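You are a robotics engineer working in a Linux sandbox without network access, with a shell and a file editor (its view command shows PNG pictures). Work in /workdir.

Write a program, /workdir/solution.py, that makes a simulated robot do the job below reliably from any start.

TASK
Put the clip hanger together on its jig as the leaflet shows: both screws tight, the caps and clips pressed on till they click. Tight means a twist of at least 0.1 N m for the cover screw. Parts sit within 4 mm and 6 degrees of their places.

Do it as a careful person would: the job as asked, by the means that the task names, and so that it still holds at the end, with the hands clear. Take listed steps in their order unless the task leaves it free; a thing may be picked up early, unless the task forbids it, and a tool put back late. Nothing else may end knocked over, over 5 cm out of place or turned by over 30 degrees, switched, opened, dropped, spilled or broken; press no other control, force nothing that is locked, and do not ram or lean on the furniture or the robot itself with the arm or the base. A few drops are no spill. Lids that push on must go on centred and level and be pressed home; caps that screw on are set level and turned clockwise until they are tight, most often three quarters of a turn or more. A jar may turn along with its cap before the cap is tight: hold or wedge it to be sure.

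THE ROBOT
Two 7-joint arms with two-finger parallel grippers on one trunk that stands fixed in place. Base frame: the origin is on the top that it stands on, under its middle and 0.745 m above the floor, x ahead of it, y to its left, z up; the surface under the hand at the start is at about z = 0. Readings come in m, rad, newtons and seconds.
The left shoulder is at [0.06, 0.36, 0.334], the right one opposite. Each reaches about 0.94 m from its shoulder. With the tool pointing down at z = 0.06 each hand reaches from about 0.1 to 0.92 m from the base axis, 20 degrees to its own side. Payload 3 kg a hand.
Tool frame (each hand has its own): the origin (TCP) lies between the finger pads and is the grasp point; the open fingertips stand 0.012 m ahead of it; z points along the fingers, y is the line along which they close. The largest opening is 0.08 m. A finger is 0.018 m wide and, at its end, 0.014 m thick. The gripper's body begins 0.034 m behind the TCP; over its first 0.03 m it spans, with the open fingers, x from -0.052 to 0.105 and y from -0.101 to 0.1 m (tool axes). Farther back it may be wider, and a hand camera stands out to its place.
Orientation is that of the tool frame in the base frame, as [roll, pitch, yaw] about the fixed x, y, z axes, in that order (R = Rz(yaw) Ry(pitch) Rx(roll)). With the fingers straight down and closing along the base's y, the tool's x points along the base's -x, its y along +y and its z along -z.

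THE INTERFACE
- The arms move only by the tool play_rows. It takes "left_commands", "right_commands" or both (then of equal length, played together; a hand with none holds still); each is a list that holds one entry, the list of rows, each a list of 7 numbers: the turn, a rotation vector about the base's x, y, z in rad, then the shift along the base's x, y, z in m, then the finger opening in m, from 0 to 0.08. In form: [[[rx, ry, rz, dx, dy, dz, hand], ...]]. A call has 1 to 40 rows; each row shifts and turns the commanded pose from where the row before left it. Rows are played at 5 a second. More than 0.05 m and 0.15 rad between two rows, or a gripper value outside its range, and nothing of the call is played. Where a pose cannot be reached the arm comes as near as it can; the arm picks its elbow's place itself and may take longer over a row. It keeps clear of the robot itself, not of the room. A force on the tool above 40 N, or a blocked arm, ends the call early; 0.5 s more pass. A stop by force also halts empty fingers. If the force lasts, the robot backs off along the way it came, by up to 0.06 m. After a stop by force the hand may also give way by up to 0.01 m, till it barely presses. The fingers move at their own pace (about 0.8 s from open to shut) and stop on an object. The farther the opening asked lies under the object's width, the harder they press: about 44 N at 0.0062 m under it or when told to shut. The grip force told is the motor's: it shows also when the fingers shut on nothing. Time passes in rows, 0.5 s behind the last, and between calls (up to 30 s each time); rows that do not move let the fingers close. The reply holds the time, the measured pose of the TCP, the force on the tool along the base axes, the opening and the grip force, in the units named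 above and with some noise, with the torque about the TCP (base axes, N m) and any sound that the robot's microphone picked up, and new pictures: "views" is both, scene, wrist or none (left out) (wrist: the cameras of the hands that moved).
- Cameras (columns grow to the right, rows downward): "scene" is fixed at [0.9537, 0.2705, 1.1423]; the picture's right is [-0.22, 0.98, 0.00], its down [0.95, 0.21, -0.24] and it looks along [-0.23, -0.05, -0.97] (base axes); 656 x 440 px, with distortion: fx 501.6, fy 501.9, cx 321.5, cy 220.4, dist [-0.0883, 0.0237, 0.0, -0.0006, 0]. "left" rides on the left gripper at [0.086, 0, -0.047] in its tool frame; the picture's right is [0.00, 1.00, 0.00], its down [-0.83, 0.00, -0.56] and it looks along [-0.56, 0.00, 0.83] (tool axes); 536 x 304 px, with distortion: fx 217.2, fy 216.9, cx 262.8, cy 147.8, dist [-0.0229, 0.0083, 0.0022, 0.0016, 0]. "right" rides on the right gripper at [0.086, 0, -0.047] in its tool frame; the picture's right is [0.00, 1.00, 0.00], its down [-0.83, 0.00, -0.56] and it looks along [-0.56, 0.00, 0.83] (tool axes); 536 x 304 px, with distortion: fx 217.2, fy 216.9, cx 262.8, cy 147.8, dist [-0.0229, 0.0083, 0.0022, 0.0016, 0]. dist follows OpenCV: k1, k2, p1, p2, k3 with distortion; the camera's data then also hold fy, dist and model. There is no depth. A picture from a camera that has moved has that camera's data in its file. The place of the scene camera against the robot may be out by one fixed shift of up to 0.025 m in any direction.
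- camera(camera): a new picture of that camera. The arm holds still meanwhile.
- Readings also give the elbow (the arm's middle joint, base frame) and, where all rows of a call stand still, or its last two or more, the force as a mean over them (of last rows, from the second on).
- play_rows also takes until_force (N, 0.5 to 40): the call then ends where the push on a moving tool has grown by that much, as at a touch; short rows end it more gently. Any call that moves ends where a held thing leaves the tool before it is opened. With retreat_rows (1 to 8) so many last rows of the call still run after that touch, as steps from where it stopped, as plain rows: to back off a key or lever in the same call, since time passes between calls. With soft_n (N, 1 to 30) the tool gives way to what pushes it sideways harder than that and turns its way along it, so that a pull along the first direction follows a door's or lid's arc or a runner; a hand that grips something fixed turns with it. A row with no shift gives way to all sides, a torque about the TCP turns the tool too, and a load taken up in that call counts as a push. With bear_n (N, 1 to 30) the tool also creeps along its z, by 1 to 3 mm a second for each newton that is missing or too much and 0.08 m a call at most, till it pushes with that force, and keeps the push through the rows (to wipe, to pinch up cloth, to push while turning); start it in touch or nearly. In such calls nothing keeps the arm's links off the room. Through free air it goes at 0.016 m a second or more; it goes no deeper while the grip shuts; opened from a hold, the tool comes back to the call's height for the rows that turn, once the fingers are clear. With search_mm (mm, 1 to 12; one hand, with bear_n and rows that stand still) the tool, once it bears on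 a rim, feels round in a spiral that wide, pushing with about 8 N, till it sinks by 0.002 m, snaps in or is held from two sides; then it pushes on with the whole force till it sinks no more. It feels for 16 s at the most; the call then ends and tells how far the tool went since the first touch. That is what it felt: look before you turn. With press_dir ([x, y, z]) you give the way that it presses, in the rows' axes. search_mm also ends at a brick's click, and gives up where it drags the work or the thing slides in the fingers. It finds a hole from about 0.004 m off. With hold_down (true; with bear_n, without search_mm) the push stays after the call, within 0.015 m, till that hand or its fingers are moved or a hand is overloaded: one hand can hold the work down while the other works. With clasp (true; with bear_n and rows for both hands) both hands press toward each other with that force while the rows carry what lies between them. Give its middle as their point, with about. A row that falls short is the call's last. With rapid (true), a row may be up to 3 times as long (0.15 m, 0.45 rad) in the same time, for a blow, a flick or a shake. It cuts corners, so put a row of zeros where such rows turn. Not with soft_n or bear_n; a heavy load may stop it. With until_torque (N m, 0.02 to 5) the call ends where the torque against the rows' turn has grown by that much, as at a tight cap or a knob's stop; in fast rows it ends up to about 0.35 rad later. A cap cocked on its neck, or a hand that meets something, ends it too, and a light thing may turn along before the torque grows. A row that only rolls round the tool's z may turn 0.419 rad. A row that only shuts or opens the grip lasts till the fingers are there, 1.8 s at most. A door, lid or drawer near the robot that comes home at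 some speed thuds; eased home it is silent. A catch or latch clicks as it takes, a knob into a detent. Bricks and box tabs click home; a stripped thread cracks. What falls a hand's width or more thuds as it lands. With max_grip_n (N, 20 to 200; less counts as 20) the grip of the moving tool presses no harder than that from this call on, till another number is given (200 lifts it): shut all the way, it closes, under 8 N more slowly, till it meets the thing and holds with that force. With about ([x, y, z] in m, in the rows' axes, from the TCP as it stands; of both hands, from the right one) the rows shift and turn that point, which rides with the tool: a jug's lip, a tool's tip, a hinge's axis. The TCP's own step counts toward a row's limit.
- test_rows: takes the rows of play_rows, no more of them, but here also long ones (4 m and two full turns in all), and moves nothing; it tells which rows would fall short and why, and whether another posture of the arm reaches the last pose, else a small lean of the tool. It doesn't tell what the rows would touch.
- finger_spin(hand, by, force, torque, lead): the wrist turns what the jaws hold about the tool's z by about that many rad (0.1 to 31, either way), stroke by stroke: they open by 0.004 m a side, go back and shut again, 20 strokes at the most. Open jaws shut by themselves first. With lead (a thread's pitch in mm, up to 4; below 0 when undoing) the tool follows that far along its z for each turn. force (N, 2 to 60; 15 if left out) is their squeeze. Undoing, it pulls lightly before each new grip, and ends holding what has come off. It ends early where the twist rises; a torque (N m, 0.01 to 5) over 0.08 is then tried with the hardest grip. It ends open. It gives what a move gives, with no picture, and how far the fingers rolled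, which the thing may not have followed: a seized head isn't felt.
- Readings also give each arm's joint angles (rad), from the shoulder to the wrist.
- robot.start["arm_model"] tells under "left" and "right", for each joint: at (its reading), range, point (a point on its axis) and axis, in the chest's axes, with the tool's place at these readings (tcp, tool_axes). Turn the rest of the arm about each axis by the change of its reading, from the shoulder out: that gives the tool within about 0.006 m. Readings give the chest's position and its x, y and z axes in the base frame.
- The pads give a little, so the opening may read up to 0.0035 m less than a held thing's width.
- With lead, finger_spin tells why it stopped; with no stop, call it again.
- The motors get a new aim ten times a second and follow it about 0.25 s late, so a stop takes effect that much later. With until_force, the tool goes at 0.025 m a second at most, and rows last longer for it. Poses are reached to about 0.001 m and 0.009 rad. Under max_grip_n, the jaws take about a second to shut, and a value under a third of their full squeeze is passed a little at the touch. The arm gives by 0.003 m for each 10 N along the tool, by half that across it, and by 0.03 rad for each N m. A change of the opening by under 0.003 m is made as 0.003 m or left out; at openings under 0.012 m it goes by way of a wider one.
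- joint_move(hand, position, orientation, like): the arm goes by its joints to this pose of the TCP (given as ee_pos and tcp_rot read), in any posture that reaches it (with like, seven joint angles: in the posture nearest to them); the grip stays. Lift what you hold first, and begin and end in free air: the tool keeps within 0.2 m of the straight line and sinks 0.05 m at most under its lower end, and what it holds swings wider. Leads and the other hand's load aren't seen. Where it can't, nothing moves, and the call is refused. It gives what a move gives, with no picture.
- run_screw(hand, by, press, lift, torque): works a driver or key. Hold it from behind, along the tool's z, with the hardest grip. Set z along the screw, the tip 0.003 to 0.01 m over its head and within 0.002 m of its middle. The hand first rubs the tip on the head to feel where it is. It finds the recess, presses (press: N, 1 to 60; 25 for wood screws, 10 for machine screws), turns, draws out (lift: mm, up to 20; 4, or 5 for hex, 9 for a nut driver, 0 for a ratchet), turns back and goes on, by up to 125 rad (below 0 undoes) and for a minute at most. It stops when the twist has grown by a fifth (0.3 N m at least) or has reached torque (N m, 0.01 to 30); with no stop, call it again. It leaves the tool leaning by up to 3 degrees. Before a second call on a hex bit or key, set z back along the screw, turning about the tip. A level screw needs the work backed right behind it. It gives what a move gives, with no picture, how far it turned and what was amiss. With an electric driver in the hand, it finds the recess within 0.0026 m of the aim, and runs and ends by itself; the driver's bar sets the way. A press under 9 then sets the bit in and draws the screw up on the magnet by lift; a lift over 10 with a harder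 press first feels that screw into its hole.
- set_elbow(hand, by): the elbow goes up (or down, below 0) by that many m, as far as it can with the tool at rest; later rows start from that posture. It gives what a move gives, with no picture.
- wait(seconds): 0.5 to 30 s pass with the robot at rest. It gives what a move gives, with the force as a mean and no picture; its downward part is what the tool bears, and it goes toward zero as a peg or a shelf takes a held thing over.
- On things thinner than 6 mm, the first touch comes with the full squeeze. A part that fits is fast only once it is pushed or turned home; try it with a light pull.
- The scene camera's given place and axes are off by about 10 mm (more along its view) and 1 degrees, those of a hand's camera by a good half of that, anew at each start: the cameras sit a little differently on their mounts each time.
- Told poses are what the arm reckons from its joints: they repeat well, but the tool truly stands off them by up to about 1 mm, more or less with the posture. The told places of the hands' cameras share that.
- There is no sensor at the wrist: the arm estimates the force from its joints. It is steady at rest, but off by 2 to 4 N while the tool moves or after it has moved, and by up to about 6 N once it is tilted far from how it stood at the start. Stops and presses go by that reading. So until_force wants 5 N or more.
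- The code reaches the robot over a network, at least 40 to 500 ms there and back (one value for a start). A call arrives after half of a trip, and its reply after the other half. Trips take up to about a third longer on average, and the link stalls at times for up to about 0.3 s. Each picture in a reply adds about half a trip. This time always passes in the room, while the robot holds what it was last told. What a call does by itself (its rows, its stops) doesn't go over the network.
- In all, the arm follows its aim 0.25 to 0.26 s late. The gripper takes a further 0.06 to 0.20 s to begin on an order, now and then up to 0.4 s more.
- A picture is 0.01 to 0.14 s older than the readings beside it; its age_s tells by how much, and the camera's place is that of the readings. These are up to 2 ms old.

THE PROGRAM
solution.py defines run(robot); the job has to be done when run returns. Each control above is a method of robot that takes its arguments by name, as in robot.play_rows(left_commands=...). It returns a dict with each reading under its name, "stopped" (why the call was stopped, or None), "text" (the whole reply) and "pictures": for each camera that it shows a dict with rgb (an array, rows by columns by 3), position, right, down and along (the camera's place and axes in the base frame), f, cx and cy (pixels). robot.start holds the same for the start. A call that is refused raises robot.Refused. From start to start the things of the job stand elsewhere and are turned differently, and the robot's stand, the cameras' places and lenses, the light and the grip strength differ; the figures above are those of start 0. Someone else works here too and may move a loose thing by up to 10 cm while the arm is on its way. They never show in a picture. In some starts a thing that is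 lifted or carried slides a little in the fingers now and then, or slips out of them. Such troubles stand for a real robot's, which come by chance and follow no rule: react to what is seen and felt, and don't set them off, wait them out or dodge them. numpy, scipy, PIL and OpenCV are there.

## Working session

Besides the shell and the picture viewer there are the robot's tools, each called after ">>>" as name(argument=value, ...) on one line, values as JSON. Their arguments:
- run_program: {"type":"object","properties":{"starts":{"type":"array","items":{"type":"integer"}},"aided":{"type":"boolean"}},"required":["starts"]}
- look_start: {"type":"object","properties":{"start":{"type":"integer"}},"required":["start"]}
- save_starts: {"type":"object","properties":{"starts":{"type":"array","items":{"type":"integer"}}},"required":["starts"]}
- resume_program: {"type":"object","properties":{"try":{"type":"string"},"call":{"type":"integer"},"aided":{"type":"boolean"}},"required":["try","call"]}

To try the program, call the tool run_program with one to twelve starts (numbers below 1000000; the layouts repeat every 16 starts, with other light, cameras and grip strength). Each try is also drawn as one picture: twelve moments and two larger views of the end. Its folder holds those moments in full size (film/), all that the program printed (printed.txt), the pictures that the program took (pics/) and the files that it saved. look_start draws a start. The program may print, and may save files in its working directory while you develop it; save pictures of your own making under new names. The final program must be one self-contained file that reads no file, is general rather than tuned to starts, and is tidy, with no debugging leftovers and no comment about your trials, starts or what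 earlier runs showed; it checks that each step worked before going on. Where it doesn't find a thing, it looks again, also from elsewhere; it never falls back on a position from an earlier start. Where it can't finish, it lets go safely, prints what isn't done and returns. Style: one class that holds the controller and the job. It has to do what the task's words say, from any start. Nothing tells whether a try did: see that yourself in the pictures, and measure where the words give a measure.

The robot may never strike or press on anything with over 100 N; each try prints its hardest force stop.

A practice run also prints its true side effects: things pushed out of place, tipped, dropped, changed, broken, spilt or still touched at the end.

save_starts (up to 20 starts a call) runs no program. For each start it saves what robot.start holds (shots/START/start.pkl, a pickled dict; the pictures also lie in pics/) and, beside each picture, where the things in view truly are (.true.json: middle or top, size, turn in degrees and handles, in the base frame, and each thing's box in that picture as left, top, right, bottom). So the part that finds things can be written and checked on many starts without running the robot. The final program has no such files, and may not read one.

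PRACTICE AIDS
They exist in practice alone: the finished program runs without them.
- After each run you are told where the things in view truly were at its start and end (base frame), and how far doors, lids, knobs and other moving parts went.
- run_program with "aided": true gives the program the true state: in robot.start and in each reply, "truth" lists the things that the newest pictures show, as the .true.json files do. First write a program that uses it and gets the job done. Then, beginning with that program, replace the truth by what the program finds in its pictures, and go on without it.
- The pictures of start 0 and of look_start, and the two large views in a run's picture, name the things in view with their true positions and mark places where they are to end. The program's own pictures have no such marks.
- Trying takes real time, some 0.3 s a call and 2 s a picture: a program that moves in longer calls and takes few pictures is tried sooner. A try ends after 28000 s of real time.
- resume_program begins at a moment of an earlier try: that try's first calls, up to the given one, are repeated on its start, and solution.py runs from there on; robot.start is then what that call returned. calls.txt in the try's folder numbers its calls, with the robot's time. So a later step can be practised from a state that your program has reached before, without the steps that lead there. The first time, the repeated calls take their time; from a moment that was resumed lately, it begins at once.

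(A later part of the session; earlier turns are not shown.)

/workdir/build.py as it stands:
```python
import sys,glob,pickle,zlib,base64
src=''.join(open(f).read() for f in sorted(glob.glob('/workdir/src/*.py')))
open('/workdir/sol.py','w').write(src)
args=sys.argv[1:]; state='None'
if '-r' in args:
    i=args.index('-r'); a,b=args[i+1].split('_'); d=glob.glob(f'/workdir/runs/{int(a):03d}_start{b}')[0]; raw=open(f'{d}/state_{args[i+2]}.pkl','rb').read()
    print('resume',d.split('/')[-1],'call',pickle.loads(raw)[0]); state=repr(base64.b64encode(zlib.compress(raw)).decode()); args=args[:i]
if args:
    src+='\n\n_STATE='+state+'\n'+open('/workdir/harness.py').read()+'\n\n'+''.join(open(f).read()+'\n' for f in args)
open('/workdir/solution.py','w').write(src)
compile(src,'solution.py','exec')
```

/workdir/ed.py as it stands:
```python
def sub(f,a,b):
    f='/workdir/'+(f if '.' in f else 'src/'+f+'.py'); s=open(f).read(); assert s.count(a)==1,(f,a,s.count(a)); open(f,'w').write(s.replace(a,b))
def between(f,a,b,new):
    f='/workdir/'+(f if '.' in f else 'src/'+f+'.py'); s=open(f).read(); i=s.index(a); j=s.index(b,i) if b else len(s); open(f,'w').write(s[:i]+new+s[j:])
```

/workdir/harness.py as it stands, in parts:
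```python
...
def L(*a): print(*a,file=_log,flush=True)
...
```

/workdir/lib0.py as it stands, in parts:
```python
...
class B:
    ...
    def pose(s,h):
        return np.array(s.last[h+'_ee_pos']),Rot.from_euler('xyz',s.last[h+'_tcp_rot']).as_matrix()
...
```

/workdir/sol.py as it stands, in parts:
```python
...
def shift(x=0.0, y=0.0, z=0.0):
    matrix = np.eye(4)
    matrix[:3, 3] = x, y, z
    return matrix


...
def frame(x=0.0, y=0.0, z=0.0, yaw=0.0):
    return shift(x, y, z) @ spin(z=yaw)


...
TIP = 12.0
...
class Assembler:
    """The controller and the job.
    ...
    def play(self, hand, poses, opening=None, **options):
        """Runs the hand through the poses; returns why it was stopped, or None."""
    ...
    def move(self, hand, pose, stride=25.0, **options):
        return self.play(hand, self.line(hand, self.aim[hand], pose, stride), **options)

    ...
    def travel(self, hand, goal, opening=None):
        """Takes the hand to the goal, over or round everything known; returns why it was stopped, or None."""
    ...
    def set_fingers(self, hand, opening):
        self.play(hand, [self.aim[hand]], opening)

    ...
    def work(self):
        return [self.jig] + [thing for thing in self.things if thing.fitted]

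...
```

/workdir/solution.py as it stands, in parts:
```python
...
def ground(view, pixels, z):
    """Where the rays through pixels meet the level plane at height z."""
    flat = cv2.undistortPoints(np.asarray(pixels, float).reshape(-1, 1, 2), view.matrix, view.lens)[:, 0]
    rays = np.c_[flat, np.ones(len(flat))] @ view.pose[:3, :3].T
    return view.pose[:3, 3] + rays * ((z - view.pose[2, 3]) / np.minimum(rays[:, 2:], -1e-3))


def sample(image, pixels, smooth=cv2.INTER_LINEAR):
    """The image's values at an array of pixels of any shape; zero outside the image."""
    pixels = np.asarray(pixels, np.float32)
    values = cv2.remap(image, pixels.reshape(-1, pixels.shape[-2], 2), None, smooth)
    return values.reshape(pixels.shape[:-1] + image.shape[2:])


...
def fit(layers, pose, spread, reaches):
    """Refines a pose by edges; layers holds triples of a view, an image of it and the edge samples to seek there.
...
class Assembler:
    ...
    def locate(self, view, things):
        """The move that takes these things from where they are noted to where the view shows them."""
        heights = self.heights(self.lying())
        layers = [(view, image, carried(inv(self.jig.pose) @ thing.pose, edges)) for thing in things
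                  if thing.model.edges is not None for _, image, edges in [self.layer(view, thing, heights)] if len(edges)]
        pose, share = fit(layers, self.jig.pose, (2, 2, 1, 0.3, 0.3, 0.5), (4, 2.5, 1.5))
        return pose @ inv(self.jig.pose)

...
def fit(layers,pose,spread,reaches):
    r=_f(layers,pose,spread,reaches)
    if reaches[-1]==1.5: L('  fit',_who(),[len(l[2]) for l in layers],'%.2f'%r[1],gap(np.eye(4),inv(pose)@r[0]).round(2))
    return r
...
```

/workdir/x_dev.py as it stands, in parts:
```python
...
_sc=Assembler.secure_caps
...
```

```bash
cd /workdir && grep -n "heard\|^touch\|is_home\|EXTRA\|REFIT\|STEP" runs/081_start381/log.txt | cut -c1-170; cat x_e.py x_u.py; cat src/f_plan.py
```

```text
1:STEP clip1
55:   #793 1778s press l   (762.0 253.9 48.1 y-90.0 t0.1) w63.0 F [ 1.  1. 11.] q0.0/473  {'heard': 'snap'}
75:STEP clip2
131:   #834 1842s press l   (762.5 83.1 47.3 y90.5 t0.4) w62.7 F [ 3.  1. 21.] q-0.1/425  {'heard': 'snap'}
152:STEP secure2
161:touch left [724.9   2.7  57.5] 0 -> 1.20 
186:is_home cap(724.9 2.7 42.0 y-60.0 t0.0) -> True 
194:touch left [723.9 336.5  57.5] 0 -> 1.30 
216:is_home cap(723.9 336.5 42.0 y180.0 t0.0) -> True 
EDIT='cover',frame(609,-66,0,-27); STOP='cover'
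LIMIT=1500; trace('walk_round')
_ins=Assembler.insert; _dropped=set(); _rng=np.random.default_rng()
def _insert(self,hand,seat,depth):
    kind=self.held[hand].thing.kind; key=(kind,sum(t.kind==kind and t.fitted for t in self.things))
    if key in(('clip',0),('clip',1),('screw',1),('cap',1)) and key not in _dropped:
        _dropped.add(key); goal=seat@inv(self.held[hand].pose)
        way=self.way(hand,[self.aim[hand],shift(z=depth+25)@goal],self.relief())[1]
        near=[p for p in way if norm(gap(p,goal)[:2])<130]; pose=near[_rng.integers(len(near))]
        if _rng.random()<(.6 if kind=='cap' else .35):
            pose=shift(*_rng.normal(0,1,2),depth+_rng.uniform(4,15))@goal; self.carry(hand,shift(z=depth+25)@goal); self.move(hand,pose)
            L('DROP seat',kind,P(pose)); self.set_fingers(hand,self.held[hand].width+14)
        if kind=='clip' and _rng.random()<.3:
            lean=shift(z=20)@pose@spin(y=_rng.uniform(20,35))
            if self.is_clear(hand,lean,self.relief()): pose=lean
        self.carry(hand,pose); L('DROP',kind,P(pose)); self.set_fingers(hand,self.held[hand].width+14)
    return _ins(self,hand,seat,depth)
Assembler.insert=_insert
_sv=Assembler.survey
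def _survey(self,decoys=()):
    self.surveys=getattr(self,'surveys',0)+1
    if self.surveys>3: raise RuntimeError('survey limit')
    return _sv(self,decoys)
Assembler.survey=_survey

    # ------------------------------------------------------------ keeping clear

    @staticmethod
    def thing(kind, pose):
        return SimpleNamespace(kind=kind, pose=pose, model=MODELS[kind], fitted=False, failures=0)

    @staticmethod
    def heights(things):
        """A map of how high the things stand, one mm to a cell."""
        prisms = [apply(thing.pose, prism) for thing in things for prism in thing.model.prisms]
        heights = np.zeros((2000, 1400), np.float32)
        for prism in sorted(prisms, key=lambda prism: prism[:, 2].max()):
            hull = cv2.convexHull(np.int32(16 * (prism[:, :2] - CORNER)))
            cv2.fillConvexPoly(heights, hull, prism[:, 2].max(), shift=4)
        return heights

    def lying(self, without=None):
        """The known things that are in no hand."""
        apart = [held.thing for held in self.held.values() if held] + [without]
        return [thing for thing in self.things if not any(thing is other for other in apart)]

    def relief(self, without=None, caution=1):
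        """The height of all that lies about, widened by 2, 7 and 12 mm, or not at all if caution is 0."""
        heights = np.maximum(self.heights(self.lying(without)), self.ceiling)
        return {margin: cv2.dilate(heights, np.ones((2 * margin * caution + 1,) * 2)) for margin in (2, 7, 12)}

    @staticmethod
    def height_at(heights, points):
        column, row = np.clip(np.round(points[..., :2] - CORNER).astype(int), 0, (1399, 1999)).T
        return heights[row, column].T

    def depth(self, heights, points, floor=0.0):
        """How far the deepest of the points lies in the relief; below zero, how far it is above it.

        A flipped hand comes in low, so it may reach under the side of the leaning leaflet.
        """
        for thing in self.things if self.flipped else ():
            if thing.kind == "leaflet":
                x, y, z = apply(inv(thing.pose), points).T
                points = points[(np.abs(np.abs(x) - 210) > 20) | (y > 170) | (z < 20) | (z > 1.73 * y - 50)]
        return (np.maximum(self.height_at(heights, points), floor) - points[:, 2]).max()

    @staticmethod
    def fingers(opening):
        return np.array([(x, side * (opening / 2 + y), z) for side in (-1, 1) for x in np.linspace(-9, 9, 5)
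                         for y, z in ((0, -TIP), (5, -TIP), (10, -TIP), (14, -TIP), (16, 9), (22, 17), (28, 25))])

    def bulk(self, hand, angles):
        """Points on the gripper's body and the arm at these joint angles."""
        pose, joints, axes = self.links(hand, angles)
        back = axes[4] * np.sign(axes[4] @ (joints[3] - joints[4]))
        inward = axes[5] * self.side(hand)
        balls = [(apply(pose, (0, 0, 207)), 55), (joints[4], 75)]
        balls += [(joints[3] + aside * axes[3], 72) for aside in (-70, 0, 70)]
        balls += [(centre, 75) for centre in np.linspace(joints[1], joints[2], 12)]
        balls += [(joints[4] + along * back + aside * inward, radius + along / 15) for along in range(0, 331, 30)
                  for aside, radius in ((0, 62), (np.interp(along, (120, 270), (82, 10)), 54))]
        points = np.vstack([centre + radius * BALL for centre, radius in balls])
        return np.vstack([apply(pose, BODY), points[norm(points[:, :2] - joints[0, :2], axis=1) > 120]])

    def is_clear(self, hand, pose, relief, margin=4.0):
        angles = self.posture(hand, pose)
        return angles is not None and self.depth(relief[7], self.bulk(hand, angles)) < -margin

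    def hoist(self, hand, pose, low, floor, relief):
        """The pose, raised till the arm and the low points on the hand are clear, and the cost of its posture."""
        pose = shift(z=max(self.depth(relief[12], apply(pose, low), floor) + 8, 0)) @ pose
        for _ in range(8):
            angles = self.posture(hand, pose)
            depth = self.depth(relief[12], apply(pose, BODY) if angles is None else self.bulk(hand, angles))
            if depth < -6 or pose[2, 3] > 400:
                break
            pose = shift(z=min(depth + 10, 60)) @ pose
        return pose, 50 * (angles is None) + 200 * (depth > 0)

    def way(self, hand, stops, relief):
        """The poses of the lowest clear way through the stops, and its cost."""
        flat = stops[:1] + [pose for a, b in zip(stops, stops[1:]) for pose in self.line(hand, a, b)]
        held = self.held[hand]
        low = self.fingers(self.opening[hand])
        if held:
            low = np.vstack([low, apply(held.pose, held.thing.model.skin)])
        floor = 0 if len(flat) < 5 else 20 if held else 45
        heights = [self.hoist(hand, pose, low, floor, relief)[0][2, 3] for pose in flat]
        poses, costs = zip(*(self.hoist(hand, shift(z=height - pose[2, 3]) @ pose, low, floor, relief)
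                             for pose, height in zip(flat, ndimage.maximum_filter1d(heights, 3))))
        lift = sum(raised[2, 3] - pose[2, 3] for raised, pose in zip(poses, flat))
        corners = [stops[0], *poses, stops[-1]]
        return (len(flat) + sum(costs) + lift / (20 if held else 100),
                [pose for a, b in zip(corners, corners[1:]) for pose in self.line(hand, a, b, 40)])

    def leg(self, hand, poses, relief):
        """How many of the poses the hand can pass before the elbow, which sinks as the hand turns, has to be raised."""
        angles = start = np.array(self.reply[hand + "_joint angles"])
        for count, pose in enumerate(poses):
            angles = angles + self.joint_step(hand, angles, pose)[0]
            near = self.depth(relief[12], self.bulk(hand, angles)[len(BODY):]) > -10
            sunk = abs(angles[2]) - abs(start[2]) > (0.2 if near else 0.45)
            if count and (sunk or norm(gap(self.aim[hand], pose)[3:]) > 65):
                return count
        return len(poses)

    def travel(self, hand, goal, opening=None):
        """Takes the hand to the goal, over or round everything known; returns why it was stopped, or None."""
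        if opening is not None:
            self.opening[hand] = opening
        if self.flipped:
            return self.move(hand, goal)
        self.raise_elbow(hand)
        start, relief = self.aim[hand], self.relief()
        cost, poses = self.way(hand, [start, goal], relief)
        direct = self.line(hand, start, goal)
        if cost > 2 * len(direct) + 15:
            for radius in (120, 240):
                for x, y in arc(0, 0, radius, range(0, 360, 60)):
                    other = self.way(hand, [start, shift(x, y) @ direct[len(direct) // 2], goal], relief)
                    cost, poses = min((cost, poses), other, key=lambda way: way[0])
        while poses:
            count = self.leg(hand, poses, relief)
            stopped = self.play(hand, poses[:count])
            if stopped:
                return stopped
            self.raise_elbow(hand)
            poses = poses[count:]
        return None

    def viewpoint(self, hand, point, distance, yaw, pitch=20.0):
        """A clear pose from which the hand's camera looks at the point, as near to the wish as can be."""
        relief = self.relief()
        changes = sorted((abs(turn) / 45 + abs(tip) / 12 + farther / 30, turn, tip, farther)
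                         for turn in range(-180, 180, 30) for tip in range(-50, 21, 10) for farther in range(0, 241, 30))
        for _, turn, tip, farther in changes:
            pose = shift(*point) @ spin(z=yaw + turn) @ spin(y=pitch + tip) @ shift(*-LENS - SIGHT * (distance + farther))
            if self.depth(relief[12], apply(pose, self.fingers(self.opening[hand])), 15) < -8:
                if self.is_clear(hand, pose, relief, 10):
                    return pose
        return None
```

```bash
cd /workdir && cat > x_p.py <<'E'
_press=Assembler.press; _once=set()
def _pp(self,hand,slant):
    r=_press(self,hand,slant)
    if slant>0.2 and 'pop' not in _once:
        _once.add('pop'); start=self.aim[hand]
        for _ in range(14):
            if 'pop' in self.heard or self.play(hand,[shift(0.3,0,-1.2)@self.aim[hand]]*2): break
        L('FORCED',self.heard); self.move(hand,start)
    return r
Assembler.press=_pp
_sc2=Assembler.secure_caps
def _s2(self):
    if _sys._getframe(1).f_code.co_name=='assemble' and 'clip2' in self.done:
        cap=[t for t in self.work() if t.kind=='cap'][0]; goal=frame(*cap.pose[:2,3],42+7+TIP,0)
        self.travel('left',shift(z=30)@goal,30); self.move('left',goal,5); self.set_fingers('left',0); self.move('left',shift(z=25)@goal,2)
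        L('PULLED',self.heard); self.move('left',shift(50,-20,25)@goal); self.move('left',shift(50,-20,-35)@goal); self.set_fingers('left',40); self.move('left',shift(50,-20,60)@goal)
        return _sc(self)
    if _sys._getframe(1).f_code.co_name!='assemble': L('EXTRA'); return _sc(self)
Assembler.secure_caps=_s2
E
python3 build.py x_dev.py x_p.py -r 080_381 secure1
```

```text
resume 080_start381 call 761
```

>>> resume_program(try="080_start381", call=761, aided=true)

```text
start 381: the program ran to its end; ended at 2806 s after 517 calls; force stops 0; side effects: none; picture: runs/082_start381/film.png
truly, at the start (base frame, m): pinned yoke middle [0.834, -0.1, 0.012], turned -81.0 degrees; brass hook middle [0.679, -0.353, 0.005], turned 138.0 degrees; left hanger arm middle [0.628, -0.083, 0.017], turned 139.0 degrees; right hanger arm middle [0.818, 0.314, 0.017], turned 92.0 degrees; yoke cover middle [0.585, -0.165, 0.021], turned -180.0 degrees; cranked trouser bar middle [0.531, 0.521, 0.008], turned 176.0 degrees; cover screw middle [0.858, -0.227, 0.004], turned 48.0 degrees; cover screw middle [0.823, 0.146, 0.004], turned 113.0 degrees; domed cap middle [0.467, 0.07, 0.008], turned -127.0 degrees; trouser clip middle [0.763, 0.575, 0.007], turned 49.0 degrees; domed cap middle [0.45, 0.162, 0.008], turned -21.0 degrees; trouser clip middle [0.672, 0.672, 0.007], turned 24.0 degrees; stubby screwdriver middle [0.566, 0.637, 0.052], turned -89.0 degrees; fittings board middle [0.667, -0.205, 0.009], turned 90.0 degrees; leaflet middle [0.305, 0.227, 0.133], turned 93.0 degrees; screwdriver stand middle [0.566, 0.64, 0.019], turned 95.0 degrees
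truly, at the end (base frame, m): pinned yoke middle [0.684, 0.128, 0.028], turned -78.0 degrees; brass hook middle [0.64, 0.121, 0.023], turned 100.0 degrees; left hanger arm middle [0.732, 0.041, 0.044], turned 103.0 degrees; right hanger arm middle [0.69, 0.229, 0.034], turned 103.0 degrees; yoke cover middle [0.683, 0.129, 0.037], turned 102.0 degrees; cranked trouser bar middle [0.752, 0.145, 0.048], turned 103.0 degrees; domed cap middle [0.776, -0.019, 0.068], turned 172.0 degrees; trouser clip middle [0.796, 0.068, 0.056], turned 103.0 degrees; domed cap middle [0.703, 0.304, 0.051], turned 170.0 degrees; trouser clip middle [0.758, 0.234, 0.047], turned 102.0 degrees; stubby screwdriver middle [0.566, 0.637, 0.052], turned -89.0 degrees; screwdriver stand middle [0.566, 0.64, 0.019], turned 95.0 degrees
Stopped: call limit. Not done: checking the caps.
['clip2 855/1869'] 1278 calls 817s real
```

```bash
cd /workdir && grep -n "heard\|^touch\|is_home\|EXTRA\|REFIT\|STEP\|FORCED\|PULLED\|^check\|^inspect\|^find_again\|^survey" runs/082_start381/log.txt | cut -c1-170
```

```text
1:STEP clip1
14:inspect left clip(667.5 682.4 0.0 y24.3 t0.0) -> [v102] 
55:   #793 1777s press l   (761.7 253.6 48.3 y-90.4 t0.2) w63.0 F [ 3. -0. 12.] q0.1/473  {'heard': 'snap'}
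71:FORCED snap
88:check left clip(753.3 254.0 30.0 y88.9 t0.0) (751.3 254.2 30.0 y90.0 t0.0) -> True clip[-0.2 -1.9  0.  -0.  -0.  -1.2]
91:STEP clip2
105:inspect left clip(755.3 581.9 -0.0 y48.9 t0.0) -> [v107] 
145:   #847 1858s press l   (763.1 83.2 47.2 y90.3 t0.5) w62.7 F [ 4.  1. 17.] q-0.0/426  {'heard': 'snap'}
164:check left clip(752.1 82.6 30.0 y90.3 t0.0) (751.6 83.0 30.0 y89.8 t0.0) -> True clip[-0.4 -0.5  0.  -0.   0.   0.5]
173:PULLED snap
182:touch left [724.8   2.6  57.5] 0 -> -2.80 
196:check left cap(724.8 2.3 42.0 y-60.0 t0.0) (724.8 2.6 42.0 y-60.0 t0.0) -> False cap[ 0.3 -0.2  0.   0.   0.   0. ]
197:REFIT cap -1
212:inspect left cap(724.8 2.3 42.0 y-60.0 t0.0) -> [] 
218:find_again left cap(816.6 -38.0 0.0 y0.0 t0.0) -> True 
236:inspect right cap(816.6 -38.0 0.0 y0.0 t0.0) -> [] 
243:find_again right cap(815.3 9.7 0.0 y0.0 t0.0) -> True 
353:survey [cap(815.3 9.7 0.0 y0.0 t0.0)] -> None 
369:inspect left cap(817.6 -17.7 0.0 y0.0 t0.0) -> [] 
377:find_again left cap(814.3 -46.0 0.0 y0.0 t0.0) -> True 
397:inspect right cap(814.3 -46.0 0.0 y0.0 t0.0) -> [] 
405:find_again right cap(818.0 13.7 0.0 y0.0 t0.0) -> True 
506:survey [cap(815.3 9.7 0.0 y0.0 t0.0) cap(818.0 13.7 0.0 y0.0 t0.0)] -> None 
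523:inspect left cap(818.6 -17.7 0.0 y0.0 t0.0) -> [] 
529:find_again left cap(813.3 -46.0 0.0 y0.0 t0.0) -> True 
547:inspect right cap(813.3 -46.0 0.0 y0.0 t0.0) -> [] 
554:find_again right cap(819.0 14.7 0.0 y0.0 t0.0) -> True 
647:survey [cap(815.3 9.7 0.0 y0.0 t0.0) cap(818.0 13.7 0.0 y0.0 t0.0) cap(819.0 14.7 0.0 y0.0 t0.0)] -> None 
664:inspect left cap(817.6 -18.7 0.0 y0.0 t0.0) -> [] 
670:find_again left cap(812.3 -46.0 0.0 y0.0 t0.0) -> True 
691:inspect right cap(812.3 -46.0 0.0 y0.0 t0.0) -> [] 
699:find_again right cap(815.0 8.7 0.0 y0.0 t0.0) -> True 
803:survey [cap(815.3 9.7 0.0 y0.0 t0.0) cap(818.0 13.7 0.0 y0.0 t0.0) cap(819.0 14.7 0.0 y0.0 t0.0) cap(815.0 8.7 0.0 y0.0 t0.0)] -> None 
```

```bash
cd /workdir && python3 build.py && cat src/a_geometry.py src/c_camera.py && awk 'length>125' solution.py | wc -l && python3 - <<'E'
import ast,re
s=open('/workdir/solution.py').read(); t=ast.parse(s)
names=[n.name for n in ast.walk(t) if isinstance(n,ast.FunctionDef)]+[x.id for n in t.body if isinstance(n,ast.Assign) for x in n.targets if isinstance(x,ast.Name)]
print([n for n in names if len(re.findall(r'\b'+n+r'\b',s))<2]); print(len(s.split('\n')), max(map(len,s.split('\n'))))
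print([n.name for n in ast.walk(t) if isinstance(n,ast.ClassDef)])
E
python3 -m pyflakes solution.py 2>&1 | head
```

```text
"""Puts the clip hanger together on its jig.

Lengths are in mm, angles in degrees and poses are 4 x 4 matrices in the base frame. The jig's frame has its
origin on the table under the middle of the yoke's nest, x along the yoke and y toward the hook.
"""
from contextlib import suppress
from itertools import chain, islice, product
from types import SimpleNamespace

import cv2
import numpy as np
from scipy import ndimage
from scipy.optimize import least_squares
from scipy.spatial import cKDTree
from scipy.spatial.transform import Rotation

inv = np.linalg.inv
norm = np.linalg.norm


# ---------------------------------------------------------------- geometry

def shift(x=0.0, y=0.0, z=0.0):
    matrix = np.eye(4)
    matrix[:3, 3] = x, y, z
    return matrix


def spin(x=0.0, y=0.0, z=0.0):
    """The turn by a rotation vector."""
    matrix = np.eye(4)
    matrix[:3, :3] = cv2.Rodrigues(np.radians([x, y, z], dtype=float))[0]
    return matrix


def frame(x=0.0, y=0.0, z=0.0, yaw=0.0):
    return shift(x, y, z) @ spin(z=yaw)


def turn_of(pose):
    return Rotation.from_matrix(pose[:3, :3]).as_rotvec(degrees=True)


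def yaw_of(pose):
    return np.degrees(np.arctan2(pose[1, 0] - pose[0, 1], pose[0, 0] + pose[1, 1]))


def tilt_of(pose):
    return np.degrees(np.arccos(np.clip(pose[2, 2], -1, 1)))


def level(pose):
    return frame(*pose[:3, 3], yaw_of(pose))


def wrap(angle):
    return (angle + 180) % 360 - 180


def apply(pose, points):
    return np.asarray(points, float) @ pose[:3, :3].T + pose[:3, 3]


def unit(vectors):
    return vectors / np.maximum(norm(vectors, axis=-1, keepdims=True), 1e-9)


def nudge(pose, step):
    """The pose shifted by step[:3] and turned about its origin by step[3:], both along the base's axes."""
    moved = spin(*step[3:6]) @ pose
    moved[:3, 3] = pose[:3, 3] + step[:3]
    return moved


def gap(start, end):
    """The step by which nudge takes start to end."""
    return np.r_[end[:3, 3] - start[:3, 3], turn_of(end @ inv(start))]


def drift(points, pose, other):
    """How far sideways the points of a thing lie apart in two of its poses, at the most."""
    return norm((apply(pose, points) - apply(other, points))[:, :2], axis=1).max()


def best_of(trials):
    """Of tuples that begin with a score, the one with the highest."""
    return max(trials, key=lambda trial: trial[0])


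def box(x, y, length, width):
    return [(x + sx * length / 2, y + sy * width / 2) for sx, sy in ((-1, -1), (1, -1), (1, 1), (-1, 1))]


def arc(x, y, radius, angles):
    return [(x + radius * np.cos(a), y + radius * np.sin(a)) for a in np.radians(angles)]


def disc(x, y, diameter):
    return arc(x, y, diameter / 2, np.arange(0, 360, 20))


def mirrored(outline):
    return [(-x, y) for x, y in outline[::-1]]


def strip(a, b, width):
    """The outline of a straight piece from a to b."""
    a, b = np.array(a, float), np.array(b, float)
    side = unit(b - a)[::-1] * [width / 2, -width / 2]
    return [a + side, b + side, b - side, a - side]


def rim(outline, z, step=4.0, trim=3.0):
    """Edge samples (point, outward normal, tangent) along a counter-clockwise outline, clear of its corners."""
    corners = np.array(outline, float)
    samples = []
    for a, b in zip(corners, np.roll(corners, -1, axis=0)):
        length, along = norm(b - a), unit(b - a)
        count = max(1, round((length - 2 * trim) / step))
        for s in length / 2 + (np.arange(count) - (count - 1) / 2) * (length - 2 * trim) / count:
            samples.append([*(a + s * along), z, along[1], -along[0], 0, *along, 0])
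    return np.array(samples)


def bore(x, y, diameter, z, count=14):
    """Edge samples round a hole; their normals point into it."""
    return np.array([[x + c * diameter / 2, y + s * diameter / 2, z, -c, -s, 0, -s, c, 0]
                     for c, s in arc(0, 0, 1, np.arange(count) * 360 / count)])


def carried(pose, edges):
    """Edge samples as they lie in the frame in which their thing has this pose."""
    return np.c_[apply(pose, edges[:, :3]), edges[:, 3:6] @ pose[:3, :3].T, edges[:, 6:] @ pose[:3, :3].T]


# ---------------------------------------------------------------- pictures

def project(view, points):
    """Pixels of points in the base frame; points behind the camera land far outside the picture."""
    local = (points - view.pose[:3, 3]) @ view.pose[:3, :3]
    depth = np.maximum(local[..., 2], 1.0)
    flat = local[..., :2] / depth[..., None]
    inner = flat / np.maximum(norm(flat, axis=-1, keepdims=True) / 1.5, 1)
    x, y = inner[..., 0], inner[..., 1]
    k1, k2, p1, p2, k3 = view.lens
    r = x * x + y * y
    scale = r * (k1 + r * (k2 + r * k3))
    bend = x * scale + 2 * p1 * x * y + p2 * (r + 2 * x * x), y * scale + p1 * (r + 2 * y * y) + 2 * p2 * x * y
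    pixels = (flat + np.stack(bend, -1)) * view.matrix.diagonal()[:2] + view.matrix[:2, 2]
    return np.where(local[..., 2:] > 1.0, pixels, -1e4)


def shadow(view, prism):
    """The outline in the picture of that part of a convex body which lies in front of the camera."""
    depth = (prism - view.pose[:3, 3]) @ view.pose[:3, 2] - 5
    front, back = np.flatnonzero(depth > 0), np.flatnonzero(depth <= 0)
    cuts = [prism[a] + (prism[b] - prism[a]) * depth[a] / (depth[a] - depth[b]) for a in front for b in back]
    if not len(front):
        return np.full((1, 1, 2), -999, np.int32)
    return cv2.convexHull(project(view, np.vstack([prism[front]] + cuts)).round().astype(np.int32))


def ground(view, pixels, z):
    """Where the rays through pixels meet the level plane at height z."""
    flat = cv2.undistortPoints(np.asarray(pixels, float).reshape(-1, 1, 2), view.matrix, view.lens)[:, 0]
    rays = np.c_[flat, np.ones(len(flat))] @ view.pose[:3, :3].T
    return view.pose[:3, 3] + rays * ((z - view.pose[2, 3]) / np.minimum(rays[:, 2:], -1e-3))


def sample(image, pixels, smooth=cv2.INTER_LINEAR):
    """The image's values at an array of pixels of any shape; zero outside the image."""
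    pixels = np.asarray(pixels, np.float32)
    values = cv2.remap(image, pixels.reshape(-1, pixels.shape[-2], 2), None, smooth)
    return values.reshape(pixels.shape[:-1] + image.shape[2:])


def ramp(values, low, high):
    return np.clip((values - low) / (high - low), 0, 1)
1
['__init__']
2025 127
['Assembler']
python3.13: No module named pyflakes
```

```bash
cd /workdir && grep -n "cKDTree\|ground(" solution.py; awk 'length>125{print FILENAME": "FNR": "$0}' src/*.py; python3 - <<'E'
import ast,collections
s=open('/workdir/solution.py').read(); t=ast.parse(s)
loads=collections.Counter(n.id for n in ast.walk(t) if isinstance(n,ast.Name) and isinstance(n.ctx,ast.Load))
attrs=collections.Counter(n.attr for n in ast.walk(t) if isinstance(n,ast.Attribute) and isinstance(n.ctx,ast.Load))
calls=collections.Counter(n.func.id for n in ast.walk(t) if isinstance(n,ast.Call) and isinstance(n.func,ast.Name))
for n in t.body:
    if isinstance(n,ast.FunctionDef) and not calls[n.name]: print('fn never called',n.name,loads[n.name])
    if isinstance(n,(ast.Import,ast.ImportFrom)):
        for a in n.names:
            if not loads[a.asname or a.name]: print('import',a.name)
    if isinstance(n,ast.ClassDef):
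        for m in n.body:
            if isinstance(m,ast.FunctionDef) and not attrs[m.name]: print('method',m.name)
for f in ast.walk(t):
    if isinstance(f,ast.FunctionDef):
        used={n.id for n in ast.walk(f) if isinstance(n,ast.Name) and isinstance(n.ctx,ast.Load)}
        st={n.id for n in ast.walk(f) if isinstance(n,ast.Name) and isinstance(n.ctx,ast.Store)}|{a.arg for a in f.args.args}
        u=st-used-{'_','self'}
        if u: print(f.name,u)
E
```

```text
14:from scipy.spatial import cKDTree
404:def ground(view, pixels, z):
src/b_models.py: 124:                  ["brass", "wire"], [block] + wire, (6, 7), rods=[((*a, 7.6), (*b, 7.6), 1.8) for a, b in zip(path, path[1:])])
import cKDTree
fn never called ground 1
fn never called spot_clip 2
fn never called spot_upended_clip 2
fn never called spot_screw 1
method __init__
fn never called run 0
locate {'share'}
```

```bash
cd /workdir && cat > e1.py <<'E'
from ed import *
sub('a_geometry','from scipy.spatial import cKDTree\n','')
between('c_camera','def ground(view','def sample(','')
sub('b_models','''["brass", "wire"], [block] + wire, (6, 7), rods=''','''["brass", "wire"], [block] + wire, (6, 7),
                 rods=''')
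sub('i_fit','pose, share = fit(layers, self.jig.pose, (2, 2, 1, 0.3','pose, _ = fit(layers, self.jig.pose, (2, 2, 1, 0.3')
E
python3 e1.py && python3 build.py && python3 -c "import solution" && mkdir -p keep/src_083 && cp src/*.py keep/src_083/ && cp solution.py keep/solution_083.py
```

```text
(no output)
```

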